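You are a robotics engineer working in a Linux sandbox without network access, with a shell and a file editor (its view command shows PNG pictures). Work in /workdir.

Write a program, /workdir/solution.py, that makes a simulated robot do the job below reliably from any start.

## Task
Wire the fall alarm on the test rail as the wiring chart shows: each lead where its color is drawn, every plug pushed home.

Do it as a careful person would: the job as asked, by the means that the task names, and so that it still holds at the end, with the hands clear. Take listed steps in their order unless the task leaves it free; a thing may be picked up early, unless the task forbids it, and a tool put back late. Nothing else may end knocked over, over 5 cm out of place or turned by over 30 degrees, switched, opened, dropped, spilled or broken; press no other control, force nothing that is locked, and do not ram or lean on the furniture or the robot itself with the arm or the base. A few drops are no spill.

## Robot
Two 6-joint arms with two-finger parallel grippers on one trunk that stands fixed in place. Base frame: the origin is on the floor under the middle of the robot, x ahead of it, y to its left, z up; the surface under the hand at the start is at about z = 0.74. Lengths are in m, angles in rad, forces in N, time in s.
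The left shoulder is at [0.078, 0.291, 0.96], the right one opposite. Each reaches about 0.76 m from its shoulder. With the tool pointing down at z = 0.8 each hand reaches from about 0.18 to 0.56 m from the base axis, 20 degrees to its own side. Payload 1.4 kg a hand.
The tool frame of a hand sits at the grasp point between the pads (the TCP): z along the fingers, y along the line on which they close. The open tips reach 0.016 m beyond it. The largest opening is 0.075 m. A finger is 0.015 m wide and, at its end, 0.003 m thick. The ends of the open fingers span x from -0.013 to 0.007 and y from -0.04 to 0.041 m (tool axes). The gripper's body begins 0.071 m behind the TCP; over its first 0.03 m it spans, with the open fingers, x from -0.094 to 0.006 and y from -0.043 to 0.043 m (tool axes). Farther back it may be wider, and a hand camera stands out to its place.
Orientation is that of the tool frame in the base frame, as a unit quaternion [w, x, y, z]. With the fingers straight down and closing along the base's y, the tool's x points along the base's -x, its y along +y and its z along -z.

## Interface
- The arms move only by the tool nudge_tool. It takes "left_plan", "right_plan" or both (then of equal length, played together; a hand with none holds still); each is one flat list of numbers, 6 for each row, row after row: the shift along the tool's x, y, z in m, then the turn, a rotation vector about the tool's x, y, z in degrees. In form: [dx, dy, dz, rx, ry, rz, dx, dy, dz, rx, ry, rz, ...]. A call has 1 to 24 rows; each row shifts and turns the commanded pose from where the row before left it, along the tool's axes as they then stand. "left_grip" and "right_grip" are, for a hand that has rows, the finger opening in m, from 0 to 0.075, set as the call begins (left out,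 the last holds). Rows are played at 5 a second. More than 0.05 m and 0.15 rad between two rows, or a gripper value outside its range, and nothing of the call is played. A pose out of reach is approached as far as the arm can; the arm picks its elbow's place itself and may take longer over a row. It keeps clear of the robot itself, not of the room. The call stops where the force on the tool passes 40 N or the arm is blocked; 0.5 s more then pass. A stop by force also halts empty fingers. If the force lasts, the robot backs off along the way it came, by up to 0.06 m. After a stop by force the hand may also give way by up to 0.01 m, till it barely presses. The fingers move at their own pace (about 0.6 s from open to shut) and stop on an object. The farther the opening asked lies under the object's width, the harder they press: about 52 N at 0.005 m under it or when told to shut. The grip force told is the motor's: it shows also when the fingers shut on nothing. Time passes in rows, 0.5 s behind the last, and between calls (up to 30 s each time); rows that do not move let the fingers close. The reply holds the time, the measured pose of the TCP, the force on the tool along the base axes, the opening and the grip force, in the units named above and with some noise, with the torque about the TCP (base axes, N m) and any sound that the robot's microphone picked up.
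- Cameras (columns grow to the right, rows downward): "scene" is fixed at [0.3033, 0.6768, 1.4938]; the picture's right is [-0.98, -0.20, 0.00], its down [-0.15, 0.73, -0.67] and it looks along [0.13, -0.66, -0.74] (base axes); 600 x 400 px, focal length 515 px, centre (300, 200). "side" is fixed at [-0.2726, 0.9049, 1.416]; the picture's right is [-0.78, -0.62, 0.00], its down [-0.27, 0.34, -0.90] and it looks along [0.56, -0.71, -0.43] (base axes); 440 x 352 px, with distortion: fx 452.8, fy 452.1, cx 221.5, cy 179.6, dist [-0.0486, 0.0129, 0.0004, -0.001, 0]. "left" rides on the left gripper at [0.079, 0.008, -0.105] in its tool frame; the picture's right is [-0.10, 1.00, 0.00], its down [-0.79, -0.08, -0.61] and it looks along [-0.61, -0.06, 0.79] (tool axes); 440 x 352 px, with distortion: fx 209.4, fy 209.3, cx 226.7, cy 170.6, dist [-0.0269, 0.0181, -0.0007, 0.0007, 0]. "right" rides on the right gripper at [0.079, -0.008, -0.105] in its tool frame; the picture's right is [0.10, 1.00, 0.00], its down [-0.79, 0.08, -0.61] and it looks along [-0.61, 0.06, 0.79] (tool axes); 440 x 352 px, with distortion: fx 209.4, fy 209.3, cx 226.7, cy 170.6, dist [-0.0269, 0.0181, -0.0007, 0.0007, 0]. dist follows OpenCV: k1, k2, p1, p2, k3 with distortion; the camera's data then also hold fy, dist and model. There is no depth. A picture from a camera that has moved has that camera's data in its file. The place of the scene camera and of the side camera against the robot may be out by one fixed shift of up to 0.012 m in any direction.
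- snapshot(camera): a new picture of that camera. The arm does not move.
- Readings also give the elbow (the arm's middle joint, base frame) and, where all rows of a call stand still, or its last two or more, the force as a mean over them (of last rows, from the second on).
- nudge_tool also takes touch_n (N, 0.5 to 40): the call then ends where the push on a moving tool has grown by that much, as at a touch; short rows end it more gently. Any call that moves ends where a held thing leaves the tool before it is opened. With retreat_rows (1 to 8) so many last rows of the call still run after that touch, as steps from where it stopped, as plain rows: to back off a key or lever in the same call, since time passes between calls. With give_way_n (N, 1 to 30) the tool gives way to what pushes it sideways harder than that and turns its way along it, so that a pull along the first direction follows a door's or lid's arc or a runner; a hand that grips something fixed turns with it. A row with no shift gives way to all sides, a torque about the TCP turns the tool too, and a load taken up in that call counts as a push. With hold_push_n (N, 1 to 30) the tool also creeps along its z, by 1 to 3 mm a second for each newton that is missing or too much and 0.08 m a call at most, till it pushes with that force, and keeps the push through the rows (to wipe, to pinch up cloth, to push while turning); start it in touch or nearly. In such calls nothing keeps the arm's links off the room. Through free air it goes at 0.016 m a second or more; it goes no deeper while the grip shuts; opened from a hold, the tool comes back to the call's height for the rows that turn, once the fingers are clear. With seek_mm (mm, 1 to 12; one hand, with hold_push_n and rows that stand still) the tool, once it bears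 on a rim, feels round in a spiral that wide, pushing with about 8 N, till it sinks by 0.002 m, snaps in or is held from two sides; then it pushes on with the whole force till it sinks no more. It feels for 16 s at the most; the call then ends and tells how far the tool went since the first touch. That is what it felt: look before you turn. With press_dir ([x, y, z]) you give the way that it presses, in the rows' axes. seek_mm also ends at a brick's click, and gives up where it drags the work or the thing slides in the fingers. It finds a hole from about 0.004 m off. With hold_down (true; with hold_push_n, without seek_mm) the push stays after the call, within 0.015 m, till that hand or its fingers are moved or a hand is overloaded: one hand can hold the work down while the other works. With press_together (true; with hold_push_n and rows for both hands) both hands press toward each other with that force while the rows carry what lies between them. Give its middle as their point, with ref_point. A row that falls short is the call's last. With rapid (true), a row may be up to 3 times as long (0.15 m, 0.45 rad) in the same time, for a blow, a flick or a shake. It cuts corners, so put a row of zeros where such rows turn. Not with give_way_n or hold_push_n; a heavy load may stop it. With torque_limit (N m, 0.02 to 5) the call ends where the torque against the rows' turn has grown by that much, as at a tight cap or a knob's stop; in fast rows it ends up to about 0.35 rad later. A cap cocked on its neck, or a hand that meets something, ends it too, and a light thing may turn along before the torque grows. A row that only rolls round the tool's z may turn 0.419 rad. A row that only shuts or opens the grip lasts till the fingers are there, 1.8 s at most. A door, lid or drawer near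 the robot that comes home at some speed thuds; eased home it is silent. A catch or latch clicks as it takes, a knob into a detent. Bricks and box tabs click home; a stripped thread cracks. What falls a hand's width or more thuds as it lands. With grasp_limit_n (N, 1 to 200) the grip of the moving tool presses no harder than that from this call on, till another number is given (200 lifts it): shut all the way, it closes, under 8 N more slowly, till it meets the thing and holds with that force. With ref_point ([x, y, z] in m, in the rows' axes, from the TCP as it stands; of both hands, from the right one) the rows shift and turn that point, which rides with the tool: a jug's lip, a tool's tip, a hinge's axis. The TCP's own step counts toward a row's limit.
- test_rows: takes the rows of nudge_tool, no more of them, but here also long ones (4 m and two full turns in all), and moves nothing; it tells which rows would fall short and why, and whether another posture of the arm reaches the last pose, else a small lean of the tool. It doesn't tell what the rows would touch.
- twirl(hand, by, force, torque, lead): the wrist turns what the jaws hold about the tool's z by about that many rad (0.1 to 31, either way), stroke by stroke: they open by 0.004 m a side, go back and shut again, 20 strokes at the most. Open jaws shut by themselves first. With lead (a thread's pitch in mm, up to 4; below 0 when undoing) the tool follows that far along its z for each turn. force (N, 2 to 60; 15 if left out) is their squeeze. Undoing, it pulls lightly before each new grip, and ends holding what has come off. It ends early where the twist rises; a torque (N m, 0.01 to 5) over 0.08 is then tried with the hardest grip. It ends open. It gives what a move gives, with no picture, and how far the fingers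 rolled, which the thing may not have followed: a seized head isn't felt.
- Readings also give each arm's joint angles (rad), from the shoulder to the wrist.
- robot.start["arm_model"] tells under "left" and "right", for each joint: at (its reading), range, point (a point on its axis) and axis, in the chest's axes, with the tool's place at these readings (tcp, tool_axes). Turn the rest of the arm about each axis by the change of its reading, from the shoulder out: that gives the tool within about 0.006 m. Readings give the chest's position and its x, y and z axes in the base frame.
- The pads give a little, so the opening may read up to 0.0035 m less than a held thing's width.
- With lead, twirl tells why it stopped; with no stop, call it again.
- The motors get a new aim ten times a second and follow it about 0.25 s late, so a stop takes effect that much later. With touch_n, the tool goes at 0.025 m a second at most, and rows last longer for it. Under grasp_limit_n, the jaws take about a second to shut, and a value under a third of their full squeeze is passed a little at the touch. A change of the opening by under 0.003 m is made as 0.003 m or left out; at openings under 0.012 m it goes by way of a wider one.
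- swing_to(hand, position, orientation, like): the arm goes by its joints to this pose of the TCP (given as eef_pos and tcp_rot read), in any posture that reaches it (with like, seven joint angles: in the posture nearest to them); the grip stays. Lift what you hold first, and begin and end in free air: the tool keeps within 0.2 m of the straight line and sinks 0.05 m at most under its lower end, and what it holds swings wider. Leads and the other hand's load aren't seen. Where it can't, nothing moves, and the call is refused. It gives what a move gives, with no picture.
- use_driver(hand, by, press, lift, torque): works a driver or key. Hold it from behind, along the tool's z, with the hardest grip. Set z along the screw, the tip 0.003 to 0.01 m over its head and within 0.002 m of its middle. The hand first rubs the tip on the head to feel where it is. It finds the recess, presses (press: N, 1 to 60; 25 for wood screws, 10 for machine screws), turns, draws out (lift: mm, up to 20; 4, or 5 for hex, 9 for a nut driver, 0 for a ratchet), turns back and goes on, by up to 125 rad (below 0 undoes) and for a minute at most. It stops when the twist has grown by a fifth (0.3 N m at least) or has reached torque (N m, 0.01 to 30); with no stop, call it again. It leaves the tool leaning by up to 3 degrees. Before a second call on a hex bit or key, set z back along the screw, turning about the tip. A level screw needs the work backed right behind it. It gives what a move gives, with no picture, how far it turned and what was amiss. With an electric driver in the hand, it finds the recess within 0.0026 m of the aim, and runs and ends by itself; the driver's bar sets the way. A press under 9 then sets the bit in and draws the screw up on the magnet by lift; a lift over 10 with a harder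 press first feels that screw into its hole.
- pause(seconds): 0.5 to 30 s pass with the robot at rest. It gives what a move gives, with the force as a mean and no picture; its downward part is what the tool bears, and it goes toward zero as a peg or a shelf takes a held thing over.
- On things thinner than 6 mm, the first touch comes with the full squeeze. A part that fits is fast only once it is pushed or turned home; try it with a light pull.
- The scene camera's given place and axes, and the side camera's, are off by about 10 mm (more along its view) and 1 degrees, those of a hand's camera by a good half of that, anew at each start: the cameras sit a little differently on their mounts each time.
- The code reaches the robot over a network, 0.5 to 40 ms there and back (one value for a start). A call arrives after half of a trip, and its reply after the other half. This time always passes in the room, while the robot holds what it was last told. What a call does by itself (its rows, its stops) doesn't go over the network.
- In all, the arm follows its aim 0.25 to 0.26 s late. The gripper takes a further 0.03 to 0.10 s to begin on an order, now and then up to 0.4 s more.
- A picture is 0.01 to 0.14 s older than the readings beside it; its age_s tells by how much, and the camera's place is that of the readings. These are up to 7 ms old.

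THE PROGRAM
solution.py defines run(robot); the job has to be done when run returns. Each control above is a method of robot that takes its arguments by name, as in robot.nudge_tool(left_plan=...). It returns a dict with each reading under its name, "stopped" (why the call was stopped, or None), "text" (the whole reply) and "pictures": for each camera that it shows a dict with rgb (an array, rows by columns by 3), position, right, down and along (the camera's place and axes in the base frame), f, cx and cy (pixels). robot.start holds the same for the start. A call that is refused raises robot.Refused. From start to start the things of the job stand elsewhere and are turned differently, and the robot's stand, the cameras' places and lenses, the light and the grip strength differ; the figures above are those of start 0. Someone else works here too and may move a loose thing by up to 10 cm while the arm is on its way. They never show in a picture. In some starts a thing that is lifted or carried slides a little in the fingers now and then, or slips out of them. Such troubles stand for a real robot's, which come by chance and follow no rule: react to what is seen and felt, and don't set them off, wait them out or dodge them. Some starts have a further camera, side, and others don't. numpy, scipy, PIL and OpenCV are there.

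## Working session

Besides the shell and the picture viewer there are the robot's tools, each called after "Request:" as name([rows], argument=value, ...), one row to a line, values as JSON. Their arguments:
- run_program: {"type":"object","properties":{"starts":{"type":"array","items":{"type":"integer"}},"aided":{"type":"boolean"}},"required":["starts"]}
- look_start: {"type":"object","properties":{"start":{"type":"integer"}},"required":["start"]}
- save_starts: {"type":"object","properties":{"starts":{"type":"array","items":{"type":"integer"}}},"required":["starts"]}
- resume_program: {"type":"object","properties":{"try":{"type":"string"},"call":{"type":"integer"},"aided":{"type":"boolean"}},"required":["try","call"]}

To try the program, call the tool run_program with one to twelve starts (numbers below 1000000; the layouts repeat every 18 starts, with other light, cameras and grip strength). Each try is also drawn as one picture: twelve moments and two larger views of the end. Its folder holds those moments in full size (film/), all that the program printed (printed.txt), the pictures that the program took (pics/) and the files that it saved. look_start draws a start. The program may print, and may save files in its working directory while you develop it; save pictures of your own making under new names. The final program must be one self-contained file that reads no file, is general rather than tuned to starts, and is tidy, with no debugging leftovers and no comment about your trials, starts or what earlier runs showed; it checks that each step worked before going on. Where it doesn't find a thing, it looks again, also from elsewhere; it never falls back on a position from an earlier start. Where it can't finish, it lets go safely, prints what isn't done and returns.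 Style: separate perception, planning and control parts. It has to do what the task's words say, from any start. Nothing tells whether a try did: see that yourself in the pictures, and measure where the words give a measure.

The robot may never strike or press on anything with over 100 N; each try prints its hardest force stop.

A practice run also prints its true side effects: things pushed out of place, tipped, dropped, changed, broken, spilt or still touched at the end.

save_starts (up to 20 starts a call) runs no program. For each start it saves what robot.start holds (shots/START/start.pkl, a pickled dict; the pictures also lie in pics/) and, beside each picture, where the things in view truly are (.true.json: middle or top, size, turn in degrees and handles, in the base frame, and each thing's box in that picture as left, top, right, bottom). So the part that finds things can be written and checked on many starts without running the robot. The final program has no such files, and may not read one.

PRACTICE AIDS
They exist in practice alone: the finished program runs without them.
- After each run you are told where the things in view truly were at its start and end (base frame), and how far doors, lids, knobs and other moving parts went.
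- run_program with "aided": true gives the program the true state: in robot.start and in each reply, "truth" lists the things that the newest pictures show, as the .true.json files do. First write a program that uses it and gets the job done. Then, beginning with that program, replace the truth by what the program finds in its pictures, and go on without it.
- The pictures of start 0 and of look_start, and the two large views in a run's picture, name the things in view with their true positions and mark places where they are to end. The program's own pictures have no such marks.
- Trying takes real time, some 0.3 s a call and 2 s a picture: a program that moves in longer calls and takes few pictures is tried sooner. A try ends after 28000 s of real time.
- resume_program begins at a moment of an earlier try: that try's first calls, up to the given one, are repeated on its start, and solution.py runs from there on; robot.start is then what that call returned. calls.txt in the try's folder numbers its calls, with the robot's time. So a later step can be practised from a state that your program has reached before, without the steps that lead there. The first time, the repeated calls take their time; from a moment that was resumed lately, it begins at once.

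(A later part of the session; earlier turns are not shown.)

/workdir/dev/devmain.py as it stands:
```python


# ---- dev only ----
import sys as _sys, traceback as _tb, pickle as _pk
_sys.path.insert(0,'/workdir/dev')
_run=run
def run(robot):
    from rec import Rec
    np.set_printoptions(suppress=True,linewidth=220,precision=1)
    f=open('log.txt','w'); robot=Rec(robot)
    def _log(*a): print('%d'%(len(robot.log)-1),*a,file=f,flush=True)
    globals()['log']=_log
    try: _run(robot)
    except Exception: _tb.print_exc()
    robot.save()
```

```bash
cd /workdir && wc -l src/*.py solution.py && cat dev/build.sh && ls runs | tail -5
```

```text
   278 src/p1_geometry.py
   537 src/p2_perception.py
   294 src/p3_chart.py
   393 src/p5_planning.py
   135 src/p6_control.py
   613 src/p7_job.py
  2265 solution.py
  4515 total
#!/bin/bash
# build.sh [dev|final]: dev -> solution.py with logging; final -> solution.py without
cd /workdir; cat src/p*.py > dev/sol.py
if [ "$1" = dev ]; then cat dev/sol.py dev/devmain.py > solution.py; fi
if [ "$1" = final ]; then grep -v '#DBG$' dev/sol.py | sed 's/except Failure as failure:  #KEEP/except Failure:/' > solution.py; fi
python3 -m pyflakes dev/sol.py 2>/dev/null; python3 -m py_compile dev/sol.py
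022_start51
022_start52
023_start63
023_start69
023_start70
```

```bash
cd /workdir && cat src/p7_job.py
```

```text
class Worker:
    """One arm with its camera, and what it can do with a plug."""

    # Where the pin aims, beside and above the socket's middle, on each try.
    AIMS = np.array([[0, 0], [0, 0], [0, 2], [0, -2], [2, 0], [-2, 0]]) / 1000
    # Forces ahead and down (N), stroke after stroke.
    STROKES = ((8, 3), (20, 6), (20, 10), (20, 15), (20, 10), (27, 12), (33, 14))
    LAST_STROKE = (17, 6)
    MOST_PULLS = (14, 14, 7)    # how hard a lead may pull on the first tries to plug it in, and on the later ones (N)
    TOLERANCES = np.r_[0.003, 0.0007, 0.0007, np.radians([3, 1, 1])]
    EMPTY = 0.002           # fingers that shut farther than this hold no plug
    ON_LEAD = 0.0015        # the opening that holds a lead lightly

    def __init__(self, arm, bench, planner):
        self.arm, self.hand, self.bench, self.planner = arm, arm.hand, bench, planner
        self.calibration = arm.calibration
        self.held = None        # the plug in the fingers, in the tool frame
        self.origin = None      # from where that plug has last been carried

    # ---- moving and looking ----

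    def travel(self, goal, opening=None):
        """Go to a tool pose by a way through free air."""
        points = hand_points(max(self.arm.width, opening or 0))
        if self.held:
            points = np.vstack([points, place(self.held.pose, plug_points(self.held.colour))])
        for _ in range(1 if self.held else 2):
            if self.arm.follow(self.planner.route(self.hand, self.arm.joints, goal, points), opening=opening, still=5):
                return
            self.check_grip()
        raise Failure(f"the {self.hand} arm is blocked")

    def move(self, goal, **options):
        """Go straight to a tool pose."""
        if not self.arm.follow(self.arm.line(goal), **options):
            self.check_grip()
            raise Failure(f"the {self.hand} arm was stopped")

    def look(self):
        view, blockers = self.arm.picture(), self.bench.blockers()
        if self.held:
            blockers.append((plug_parts() + [pin_part(self.held.colour)], self.arm.tool() @ self.held.pose))
        before = self.arm.tool()  #DBG
        self.calibration.locate(view, blockers)
        view.hidden = self.bench.hidden(view)
        log("   look", self.hand, len(view.marks), difference(before, self.arm.tool()) * S)  #DBG
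        return view

    def check_grip(self):
        if self.held and self.arm.width < self.EMPTY:
            self.held = None
            raise Failure("the plug has slipped out")

    def check_held(self):
        """Measure the plug in the fingers anew."""
        self.check_grip()
        view = self.look()
        before = self.held  #DBG
        self.held = measure_held(view, self.held)
        log("   held", difference(before.pose, self.held.pose) * S, "misfit %.2f width %.4f" % (self.held.misfit, self.arm.width))  #DBG
        return view

    def tip_from(self, frame):
        """Where the tip of the held plug is, as a step from a frame."""
        return difference(frame, self.arm.tool() @ tip_of(self.held))

    def tool_for(self, tip):
        return tip @ inverse(tip_of(self.held))

    def holds_body(self):
        return self.arm.width > BODY_WIDTH - 0.003

    def can_push(self, socket):
        return self.holds_body() and self.planner.can_push(self.hand, self.held, socket)

    # ---- picking up and laying down ----

    def look_at(self, frame):
        """Look steeply down on a place, and take in what lies there."""
        self.travel(self.planner.lookout_over(self.hand, frame), PICK_OPENING)
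        view = self.look()
        self.bench.note(view)
        return view

    def look_over(self, plug):
        """Find a plug anew from above. Gives the plug as it lies now, and the view."""
        self.bench.forget(plug)
        view = self.look_at(plug.pose)
        seen = self.bench.nearest(plug, 0.04)
        if seen is None:
            raise Failure("the plug is no longer where it was")
        return seen, view

    def pick_up(self, plug, grip, overview):
        """Take a lying plug and lift it. With the view from above, the one from its end tells its height and slope."""
        self.travel(grip.tool(plug.pose, PICK_OPENING, HOVER), PICK_OPENING)
        view = self.look()
        self.calibration.settle(overview)
        seen = fit_resting([overview, view], plug)
        log("   seen", difference(plug.pose, seen.pose) * S, "misfit %.2f" % seen.misfit)  #DBG
        if seen.misfit > 0.22:
            seen = plug if plug.misfit < 0.13 else None
        if seen is None or self.planner.grip_room(grip, seen.pose, margin=-0.05) < -0.003:
            raise Failure("the plug does not lie as it seemed to")
        self.origin = self.take(seen, grip, view).pose
        self.lift(plug)

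    def lift(self, plug):
        """Lift the plug that has just been taken, out from under other leads, and measure it in the fingers."""
        self.bench.forget(plug)
        if self.bench.is_crossed(plug):
            self.shed()
        rise = CARRY_Z - (self.arm.tool() @ self.held.pose)[2, 3]
        self.move(shift(0, 0, max(rise, 0.02)) @ self.arm.tool(), pace=0.02)
        view = self.check_held()
        if self.holds_body() and not is_flipped(self.held.pose) and shows_pin(view, self.held):
            log("   REVERSED")  #DBG
            self.held.pose = self.held.pose @ spin(z=180)

    def shed(self):
        """Draw the held plug back with its pin pointing down, so that leads that lie across it slide off."""
        self.move(self.planner.way_out(self.hand, self.held, self.arm.tool()), pace=0.01, still=2)

    def take(self, guess, grip, view):
        """Come down on a plug, watching it on the way, and close the fingers. Gives it as it lay."""
        above = self.arm.tool()
        try:
            self.move(grip.tool(refine(view, guess).pose, PICK_OPENING, 0.022), pace=0.01)
            plug = refine(self.look(), guess)
            for height in (0.018, 0.016):
                error = difference(self.arm.tool(), grip.tool(plug.pose, PICK_OPENING, height))
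                if abs(error[1]) > 0.002 or np.linalg.norm(error[3:]) > 0.04:
                    log("   correct", error * S)  #DBG
                    self.move(self.arm.tool() @ step(error), pace=0.004, still=3)
            self.move(grip.tool(plug.pose, PICK_OPENING), pace=0.004)
            plug = refine(self.look(), plug)
            log("   hand off", (inverse(plug.pose) @ self.arm.tool() - inverse(plug.pose) @ grip.tool(plug.pose, PICK_OPENING))[:3, 3] * 1e3)  #DBG
            self.sink(plug, grip)
            self.close_on(plug, grip)
        except Failure:
            self.arm.grip(PICK_OPENING)
            self.move(above, pace=0.02)
            self.bench.note(self.look())
            raise
        return plug

    def sink(self, plug, grip):
        """Make sure that the fingertips reach down to the plug's axis."""
        goal = grip.tool(plug.pose, BODY_WIDTH)
        gap = self.arm.tool()[2, 3] - goal[2, 3]
        if gap > 0.0015:
            self.move(shift(0, 0, -min(gap, 0.006)) @ self.arm.tool(), still=2)
        if place(self.arm.tool(), FINGER_TIP)[2] > max(plug.pose[2, 3] + 0.002, place(goal, FINGER_TIP)[2] + 0.004):
            raise Tangled("the fingers are held up")

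    def close_on(self, plug, grip):
        """Shut the fingers on a plug. Where they jam on its edges, lean the hand and shut them again."""
        for other in [grip] + self.planner.leaning_grips(grip, plug.pose):
            if other is not grip:
                log("   lean", other.lean)  #DBG
                self.arm.grip(PICK_OPENING)
                self.move(other.tool(plug.pose, PICK_OPENING), pace=0.004, still=2)
            held = Plug(plug.colour, between_pads(inverse(self.arm.tool()) @ plug.pose))
            self.arm.grip(0)
            log("   closed %.4f" % self.arm.width, held.pose[:3, 3] * 1e3)  #DBG
            if self.arm.width < (self.EMPTY if grip.along else BODY_WIDTH - 0.003):
                raise Failure("the fingers have missed the plug")
            if self.arm.width < BODY_WIDTH:
                self.held = held
                return
        raise Tangled("the fingers do not close flat on the plug")

    def set_down(self, rest):
        """Carry the held plug to a place and lower it onto the table. Gives where it has come to lie."""
        log("  lay down at", place(inverse(self.calibration.rail()), rest[:3, 3]) * 1e3, "%.0f" % heading(rest))  #DBG
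        try:
            self.travel(shift(0, 0, CARRY_Z - LYING_Z) @ rest @ inverse(levelled(self.held.pose)))
        except Failure:
            if not self.held:
                raise
            rest = laid_flat(self.arm.tool() @ self.held.pose)
        self.check_held()
        tool = rest @ inverse(levelled(self.held.pose))
        lowest = place(tool, hand_points(PICK_OPENING))[:, 2].min()
        tool = shift(0, 0, max(TABLE_Z + 0.002 - lowest, 0.001)) @ tool
        if self.arm.follow(self.arm.line(shift(0, 0, 0.025) @ tool), pace=0.015, still=0):
            self.arm.follow(self.arm.line(tool), pace=0.005)
        plug, self.held = Plug(self.held.colour, rest, 0.1, 0.5), None
        self.bench.lying.append(plug)
        return plug

    def lay_down(self, takers, tried):
        """Leave the held plug on the table, where the hands named will find it easy to take."""
        self.set_down(self.planner.place_to_leave(self.hand, self.held, self.origin, takers, tried))
        self.bench.note(self.let_go(shift(0, 0, HOVER + 0.015)))

    def regrip(self, tried):
        """Set the held plug down, loosen the fingers, and tilt the hand over into the work grip."""
        rest = None
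        if self.holds_body() and not is_flipped(self.held.pose):
            rest = self.planner.place_to_regrip(self.hand, self.held, self.origin, tried)
        if rest is None:
            raise Failure("the plug has to be taken in another grip")
        log("  REGRIP")  #DBG
        plug, grip = self.set_down(rest), Grip(self.hand)
        try:
            self.arm.grip(LOOSE_OPENING)
            self.move(grip.tool(plug.pose, LOOSE_OPENING), pace=0.004)
            plug.pose = plug.pose @ shift(measure_slide(self.look(), plug), 0, 0)
            self.move(grip.tool(plug.pose, LOOSE_OPENING), pace=0.004)
            self.close_on(plug, grip)
        except Failure:
            self.bench.note(self.let_go(shift(0, 0, HOVER + 0.015)))
            raise
        self.origin = plug.pose
        self.lift(plug)

    def tug(self, grip, stretch, goal):
        """Take a stretch of lead from the table and draw it to the goal."""
        tool = shift(0, 0, -0.004) @ grip.tool(stretch, PICK_OPENING)
        self.travel(shift(0, 0, HOVER) @ tool, PICK_OPENING)
        try:
            self.move(shift(0, 0, 0.015) @ tool, pace=0.015, still=0)
            self.pinch(tool)
            self.move(shift(0, 0, 0.012) @ tool, pace=0.01, still=0)
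            self.move(grip.tool(goal, PICK_OPENING, 0.006), pace=0.01)
        except Failure as failure:
            raise Tugged(failure) from failure
        finally:
            self.bench.note(self.let_go(shift(0, 0, HOVER + 0.015)))

    def pinch(self, tool):
        """Shut the fingers on a lead that lies on the table, reaching lower where they pass over it."""
        for lower in (0, 0.003):
            self.move(shift(0, 0, -lower) @ tool, pace=0.004, opening=PICK_OPENING)
            self.arm.grip(self.ON_LEAD)
            log("   tug width %.4f" % self.arm.width)  #DBG
            if self.arm.width > self.ON_LEAD + 0.001:
                return
        raise Failure("the fingers have missed the lead")

    def let_go(self, away):
        """Open the fingers, shift the hand away and look at what it has left."""
        self.held = None
        self.arm.grip(PICK_OPENING)
        self.move(away @ self.arm.tool(), pace=0.02)
        return self.look()

    # ---- plugging in ----

    def deliver(self, socket, tried):
        """Bring the held plug into its socket. It is taken anew where it does not sit right in the fingers."""
        for regrips_left in (3, 2, 1, 0):
            if self.can_push(socket) and self.plug_in(socket):
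                return
            if regrips_left:
                self.regrip(tried)
                tried = tried + [self.origin]
        raise Failure("the plug does not stay right in the fingers")

    def plug_in(self, socket):
        """Carry the held plug to its socket, push it home and let go. False where it has moved in the fingers."""
        came_from = self.origin
        for misses, aim in enumerate(self.AIMS):
            mouth = self.bench.socket(socket)
            self.travel(self.tool_for(mouth @ shift(-RUN_IN - 0.01, 0, CARRY_Z - mouth[2, 3])))
            self.origin = self.arm.tool() @ self.held.pose
            self.check_held()
            if not self.can_push(socket):
                return False
            self.move(self.tool_for(mouth @ shift(-RUN_IN, *aim)), pace=0.01)
            log("   at -18", self.tip_from(mouth) * S, self.arm.force)  #DBG
            if np.hypot(*self.arm.force[:2]) > self.MOST_PULLS[min(misses, 2)]:
                self.origin = came_from
                raise Failure("the lead is caught on something")
            self.line_up(socket, aim)
            if self.push(socket, self.STROKES) or not self.draw_back(socket):
                self.leave(socket)
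                return True
        raise Failure("the plug does not find its socket")

    def press_home(self, socket):
        """Take hold of a plug that stands out of its socket, and push it again.

        One that will not snap home most likely pinches a lead. It is drawn out, and stays in the fingers.
        """
        plug = Plug(self.bench.seated[socket], self.bench.home(socket) @ shift(-self.bench.proud[socket], 0, 0))
        grip, was_home = Grip(self.hand), socket in self.bench.snapped
        self.travel(shift(-0.012, 0, HOVER) @ grip.tool(plug.pose, PICK_OPENING), PICK_OPENING)
        self.take(plug, grip, self.look())
        self.bench.vacate(socket)
        self.push(socket, self.STROKES[:3] if was_home else self.STROKES)
        self.arm.snapped |= was_home
        if self.arm.snapped or not self.draw_back(socket):
            self.leave(socket)

    def line_up(self, socket, aim):
        """Lead the pin along the socket's axis, measuring and correcting, until its tip has entered."""
        def mouth(depth):
            return self.bench.socket(socket) @ shift(depth, *aim)

        def creep(depth, **options):
            self.arm.follow([self.arm.small_step(mouth(depth), tip_of(self.held), self.TOLERANCES)], **options)
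            log("   at", depth, self.tip_from(mouth(0)) * S, self.arm.force)  #DBG

        for depth in (-0.014, -0.011, -0.008, -0.006, -0.005, -0.004):
            if depth in (-0.014, -0.008):
                self.check_held()
            error = self.tip_from(mouth(0))
            if depth > -0.010 and error[0] > -0.011 and np.hypot(*error[1:3]) < 0.0008:
< truncated lines 313-320 >
... self.tip_from(mouth)[:2]
        free = self.arm.stroke(self.tool_for(mouth @ shift(depth, beside, 0)), tip_of(self.held)[:3, 3],
                               mouth[:3, 0] * np.sign(feed), abs(feed), force, down)
        log("   push", force, down, self.tip_from(mouth) * S, "room %.1f" % (1e3 * self.planner.clearance(place(self.arm.tool(), hand_points(BODY_WIDTH)))))  #DBG
        self.check_grip()
        return free

    def push(self, socket, strokes):
        """Push the pin in, harder from stroke to stroke, until it snaps. False where it may have missed the hole."""
        mouth, length = self.bench.socket(socket), PIN_LENGTH[self.held.colour]
        self.arm.snapped = False
        least = length / 4 - 0.0025
        for forces in strokes:
            free = self.stroke(mouth, np.clip(length - 0.002 - self.tip_from(mouth)[0], 0.004, 0.012), *forces)
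            if self.arm.snapped:
                self.stroke(mouth, 0.003, *self.LAST_STROKE)
                return True
            tip = self.tip_from(mouth)
            if tip[0] < least or np.hypot(*tip[1:3]) > np.clip(tip[0], 0.006, 0.0075):
                return False
            if tip[0] > 0.005 and abs(tip[2]) > 0.003 and forces == self.STROKES[0]:
                log("   caught")  #DBG
                self.held.pose = tipped(self.held, -tip[2])
            least = max(least, 0.005)
            if not free and self.planner.clearance(place(self.arm.tool(), hand_points(BODY_WIDTH))) < 0.003:
                break
        return self.tip_from(mouth)[0] > 0.004 + length / 3

    def draw_back(self, socket):
        """Take the pin back from a socket, out of it if need be. False where it sticks fast."""
        mouth = self.bench.socket(socket)
        for force in (4, 12, 20, 20, 26):
            if self.tip_from(mouth)[0] > 0.002:
                self.stroke(mouth, -0.012, force, 0)
        if self.tip_from(mouth)[0] > 0.004:
            return False
        self.arm.relax()
        self.move(shift(*-mouth[:3, 0] * (0.04 + self.tip_from(mouth)[0])) @ self.arm.tool(), pace=0.01, still=2)
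        self.origin = self.arm.tool() @ self.held.pose
        self.shed()
        return True

    def leave(self, socket):
        """Let go of a plug in a socket, and see whether it is home."""
        self.arm.relax()
        colour, gap = self.held.colour, PIN_LENGTH[self.held.colour] - self.tip_from(self.bench.socket(socket))[0]
        self.bench.seat(socket, colour, self.arm.snapped, None if self.arm.snapped else gap)
        log("  left", socket, "snapped" if self.arm.snapped else "NOT SNAPPED")  #DBG
        view = self.let_go(shift(-0.012, 0, HOVER))
        self.bench.note_socket(view, socket, colour, PLAIN_GAP)
        self.bench.note(view)


# ======================================================================================
# The job
# ======================================================================================

class Job:
    """Finds the rail, the chart and the plugs, and then joins one plug after the other to its socket."""

    SIDE = {"left": 1, "right": -1}
    # Places of the TCP: x, y to the hand's own side, z, tilt.
    PARKED = (0.27, 0.42, 1.0, 0)
    LOOKOUTS = [(0.34, 0.15, 0.93, 25), (0.34, 0.04, 0.93, 25), (0.29, 0.10, 0.92, 0),
                (0.29, 0.33, 0.92, 0), (0.34, 0.32, 0.93, 25)]
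    SPARE_LOOKOUTS = [(0.36, 0.20, 0.92, 35), (0.36, 0.10, 0.92, 35), (0.33, 0.0, 0.95, 30), (0.31, 0.24, 0.94, 18)]
    WIDE_SEARCH = dict(reach=(0.14, 0.04), depths=np.arange(-0.07, 0.071, 0.01), rolls=(-4, -2, 0, 2, 4),
                       yaws=(-8, -4, 0, 4, 8))
    NARROW_SEARCH = dict(reach=(0.02, 0.02), depths=(-0.01, 0, 0.01), rolls=(-1.5, 0, 1.5), yaws=(0,))
    MOST_STEPS = 150
    MOST_PRESSES = {False: 6, True: 2}      # by whether the plug has been heard to snap home

    def __init__(self, robot):
        self.calibration = Calibration(robot.start, {hand: Chain(robot.start, hand) for hand in HANDS})
        self.bench = Bench(self.calibration)
        self.planner = Planner(self.calibration, self.bench)
        self.workers = {hand: Worker(Arm(robot, hand, self.calibration), self.bench, self.planner) for hand in HANDS}
        self.wiring = None
        self.parked = set()
        self.history = []           # each setback, with the plug that it befell
        self.presses = Counter()    # socket: how often its plug has been pushed again
        self.put_off = False        # whether the last plug looked at was left for later

    def lookout(self, hand, x, y, z, tilt):
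        return hand_pose([x, self.SIDE[hand] * y, z], tilt=tilt)

    def park(self, hand):
        if hand not in self.parked:
            self.workers[hand].travel(self.lookout(hand, *self.PARKED))
            self.parked.add(hand)

    def use(self, hand):
        """The worker of this hand, with the other one out of its way."""
        self.park(HANDS[1 - HANDS.index(hand)])
        self.parked.discard(hand)
        return self.workers[hand]

    # ---- getting to know the bench ----

    def survey(self):
        """Gauge both arms on the rail, read the chart and find the plugs."""
        views = []
        for hand in HANDS:
            views += self.find_rail(self.use(hand))
            self.wiring = self.wiring or self.find_wiring(self.workers[hand])
        if not self.wiring:
            raise Failure("the wiring chart cannot be read")
        for view in views:
            self.calibration.settle(view)
            self.bench.note(view)

    def find_rail(self, worker):
        """Look about until the rail has been found in two pictures at least. Gives all the views taken."""
        views, located = [], 0
        for lookouts in (self.LOOKOUTS, self.SPARE_LOOKOUTS):
            for lookout in lookouts:
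                worker.move(self.lookout(worker.hand, *lookout), opening=WIDE_OPEN, still=5)
                views.append(worker.arm.picture())
            self.calibration.find_mount(views)
            for view in sorted(views[-len(lookouts):], key=lambda view: -view.read_pose[0, 2]):
                search = (self.WIDE_SEARCH, self.NARROW_SEARCH, self.NARROW_SEARCH, None)[min(located, 3)]
                located += self.calibration.locate(view, search=search)
            log("survey", worker.hand, [len(view.marks) for view in views], self.calibration.state[:4] * 1000)  #DBG
            if located >= 2:
                return views
        raise Failure(f"the {worker.hand} hand's camera does not find the rail")

    def find_wiring(self, worker):
        for y, z, tilt in ((0.12, 1.02, 46), (0.03, 1.0, 52), (0.2, 1.04, 42)):
            worker.travel(self.lookout(worker.hand, self.calibration.rail()[0, 3] - 0.08, y, z, tilt))
            wiring = read_chart(worker.look(), self.calibration.rail())
            log("chart", wiring)  #DBG
            if wiring:
                return wiring
        return None

    def setbacks(self, plug):
        """What has gone wrong with a plug at the place where it now lies."""
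        return [failure for failure, other in self.history
                if other.colour == plug.colour and distance(other.pose, plug.pose) < 0.03]

    def tried(self, colour):
        """The places where something has gone wrong with a plug of this colour."""
        return [plug.pose for _, plug in self.history if plug.colour == colour]

    def next_job(self):
        """The plug and socket to join next. Where none is known, or only a hopeless one, the table is searched."""
        job = self.planner.next_job(self.wiring, self.setbacks)
        hands = sorted(HANDS, key=lambda hand: hand in self.parked)
        for hand, lookout in itertools.product(hands, self.LOOKOUTS + self.SPARE_LOOKOUTS * (job is None)):
            if job and len(self.setbacks(job[0])) % 4 != 3:
                break
            worker = self.use(hand)
            worker.travel(self.lookout(hand, *lookout), WIDE_OPEN)
            self.bench.note(worker.look())
            job = self.planner.next_job(self.wiring, self.setbacks)
        return job

    def inspect(self):
        """Look at every socket once more."""
        for hand in sorted(HANDS, key=lambda hand: hand in self.parked):
            worker, rail = self.use(hand), self.calibration.rail()
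            for y in (0.11, 0.32):
                worker.travel(hand_pose(place(rail, [-0.06, self.SIDE[hand] * y, 0.13]), tilt=10), WIDE_OPEN)
                view = worker.look()
                known = [plug.colour for plug in self.bench.lying]
                for socket, colour in enumerate(self.wiring):
                    in_view = abs(SOCKET_Y[socket] - self.SIDE[hand] * y) < 0.1
                    if in_view and (socket in self.bench.seated or colour not in known):
                        self.bench.note_socket(view, socket, colour, LEAST_GAP)

    # ---- the whole ----

    def join(self, plug, socket):
        """One step toward getting this plug into this socket. A closer look may put another plug first, once."""
        setbacks = self.setbacks(plug)
        grip = self.planner.choose_grip(plug, self.planner.plugging_hands(socket), setbacks)
        log("JOIN", plug.colour, socket, place(inverse(self.calibration.rail()), plug.pose[:3, 3]) * 1e3, "%.0f" % heading(plug.pose), "t=%.0f" % max(w.arm.reply["clock"] for w in self.workers.values()))  #DBG
        plug, overview = self.use(grip.hand if grip else hand_over(plug.pose)).look_over(plug)
        first, its_socket = self.planner.next_job(self.wiring, self.setbacks)
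        self.put_off = first is not plug and not self.put_off
        if self.put_off:
            log("  PUT OFF")  #DBG
        else:
            self.fetch(plug, its_socket if first is plug else socket, overview, setbacks)

    def fetch(self, plug, socket, overview, setbacks):
        """Take a plug that has just been seen from above to its socket, or else to a better place."""
        hands = self.planner.plugging_hands(socket)
        grip = self.planner.choose_grip(plug, hands, setbacks)
        log("  over", socket, place(inverse(self.calibration.rail()), plug.pose[:3, 3]) * 1e3, "%.0f misfit %.2f" % (heading(plug.pose), plug.misfit), grip and tuple(vars(grip).values()))  #DBG
        last = type(setbacks[-1]) if setbacks else None
        if grip is None or last is Tangled or (len(setbacks) > 1 and last is not Tugged):
            self.shift_by_lead(plug, self.bench.trail(plug))
        if grip is None:
            raise Failure("the plug is out of reach")
        worker = self.use(grip.hand)
        try:
            worker.pick_up(plug, grip, overview)
            if grip.hand not in hands:
                raise Failure("the plug has to be taken by the other hand")
            worker.deliver(socket, self.tried(plug.colour))
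        finally:
            if worker.held:
                worker.lay_down(hands, self.tried(plug.colour))

    def shift_by_lead(self, plug, trail):
        """Draw a plug into the open by its lead. Returns only where the lead cannot be reached."""
        plan = self.planner.plan_tug(plug.colour, plug.pose, trail, self.tried(plug.colour))
        log("TUG", plug.colour, plan and (tuple(vars(plan[0]).values()), plan[1][:2, 3] * 1e3, plan[2][:2, 3] * 1e3))  #DBG
        if plan:
            grip, stretch, goal = plan
            worker = self.use(grip.hand)
            worker.tug(grip, stretch, goal)
            self.bench.forget(plug)
            worker.look_at(goal @ inverse(stretch) @ plug.pose)
            raise Tugged("the plug had to be drawn out by its lead")

    def seek(self):
        """Bring out a plug that no view makes out, by the lead where that is likely to end."""
        missing = [colour for socket, colour in enumerate(self.wiring) if socket not in self.bench.seated]
        for colour in self.planner.dice.permutation(missing)[:1]:
            frame = self.planner.hiding_place(colour)
            log("SEEK", colour, None if frame is None else frame[:2, 3] * 1e3)  #DBG
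            if frame is None:
                raise Failure(f"the {colour} lead is nowhere to be seen")
            self.use(hand_over(frame)).look_at(frame)
            if all(plug.colour != colour for plug in self.bench.lying):
                self.shift_by_lead(Plug(colour, frame), [frame])

    def press_again(self, socket):
        """Push a plug that stands out. Where it has to be drawn out, it is in turn put in anew and laid down."""
        hands, tried = self.planner.plugging_hands(socket), self.tried(self.bench.seated[socket])
        worker = self.use(hands[self.presses[socket] % len(hands)])
        self.presses[socket] += 1
        log("PRESS", socket, self.bench.proud[socket])  #DBG
        try:
            worker.press_home(socket)
            if worker.held and self.presses[socket] % 2:
                worker.deliver(socket, tried)
        finally:
            if worker.held:
                worker.lay_down(hands, tried)

    def to_press(self):
        return [socket for socket in self.bench.proud
                if self.presses[socket] < self.MOST_PRESSES[socket in self.bench.snapped]]

    def work(self):
        self.survey()
        for _ in range(self.MOST_STEPS):
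            job = None
            try:
                if self.to_press():
                    self.press_again(self.to_press()[0])
                elif len(self.bench.seated) < len(SOCKET_Y):
                    job = self.next_job()
                    if job:
                        self.join(*job)
                    else:
                        self.inspect()
                        self.seek()
                else:
                    self.inspect()
                    if len(self.bench.seated) == len(SOCKET_Y) and not self.to_press():
                        return
            except (Failure, np.linalg.LinAlgError, cv2.error) as failure:
                log("FAILURE", failure)  #DBG
                if job:
                    self.history.append((failure, job[0]))

    def left_to_do(self):
        """What is not done, in words."""
        return [f"the plug in socket {socket + 1} is not home" if socket in self.bench.seated
                else f"socket {socket + 1} has no plug" for socket in range(len(SOCKET_Y))
                if socket not in self.bench.seated or socket in self.bench.proud]

    def withdraw(self):
        for hand, worker in self.workers.items():
            if worker.held:
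                worker.let_go(shift(-0.012, 0, HOVER))
            self.park(hand)


def run(robot):
    job = Job(robot)
    for task in (job.work, job.withdraw):
        try:
            task()
        except Failure as failure:
            print("Stopped:", failure)
    if job.left_to_do():
        print("Not done:", "; ".join(job.left_to_do()))
    print("failures", [(str(f)[-22:], p.colour) for f, p in job.history], dict(job.presses), "t=%.0f" % max(w.arm.reply["clock"] for w in job.workers.values()))  #DBG
```

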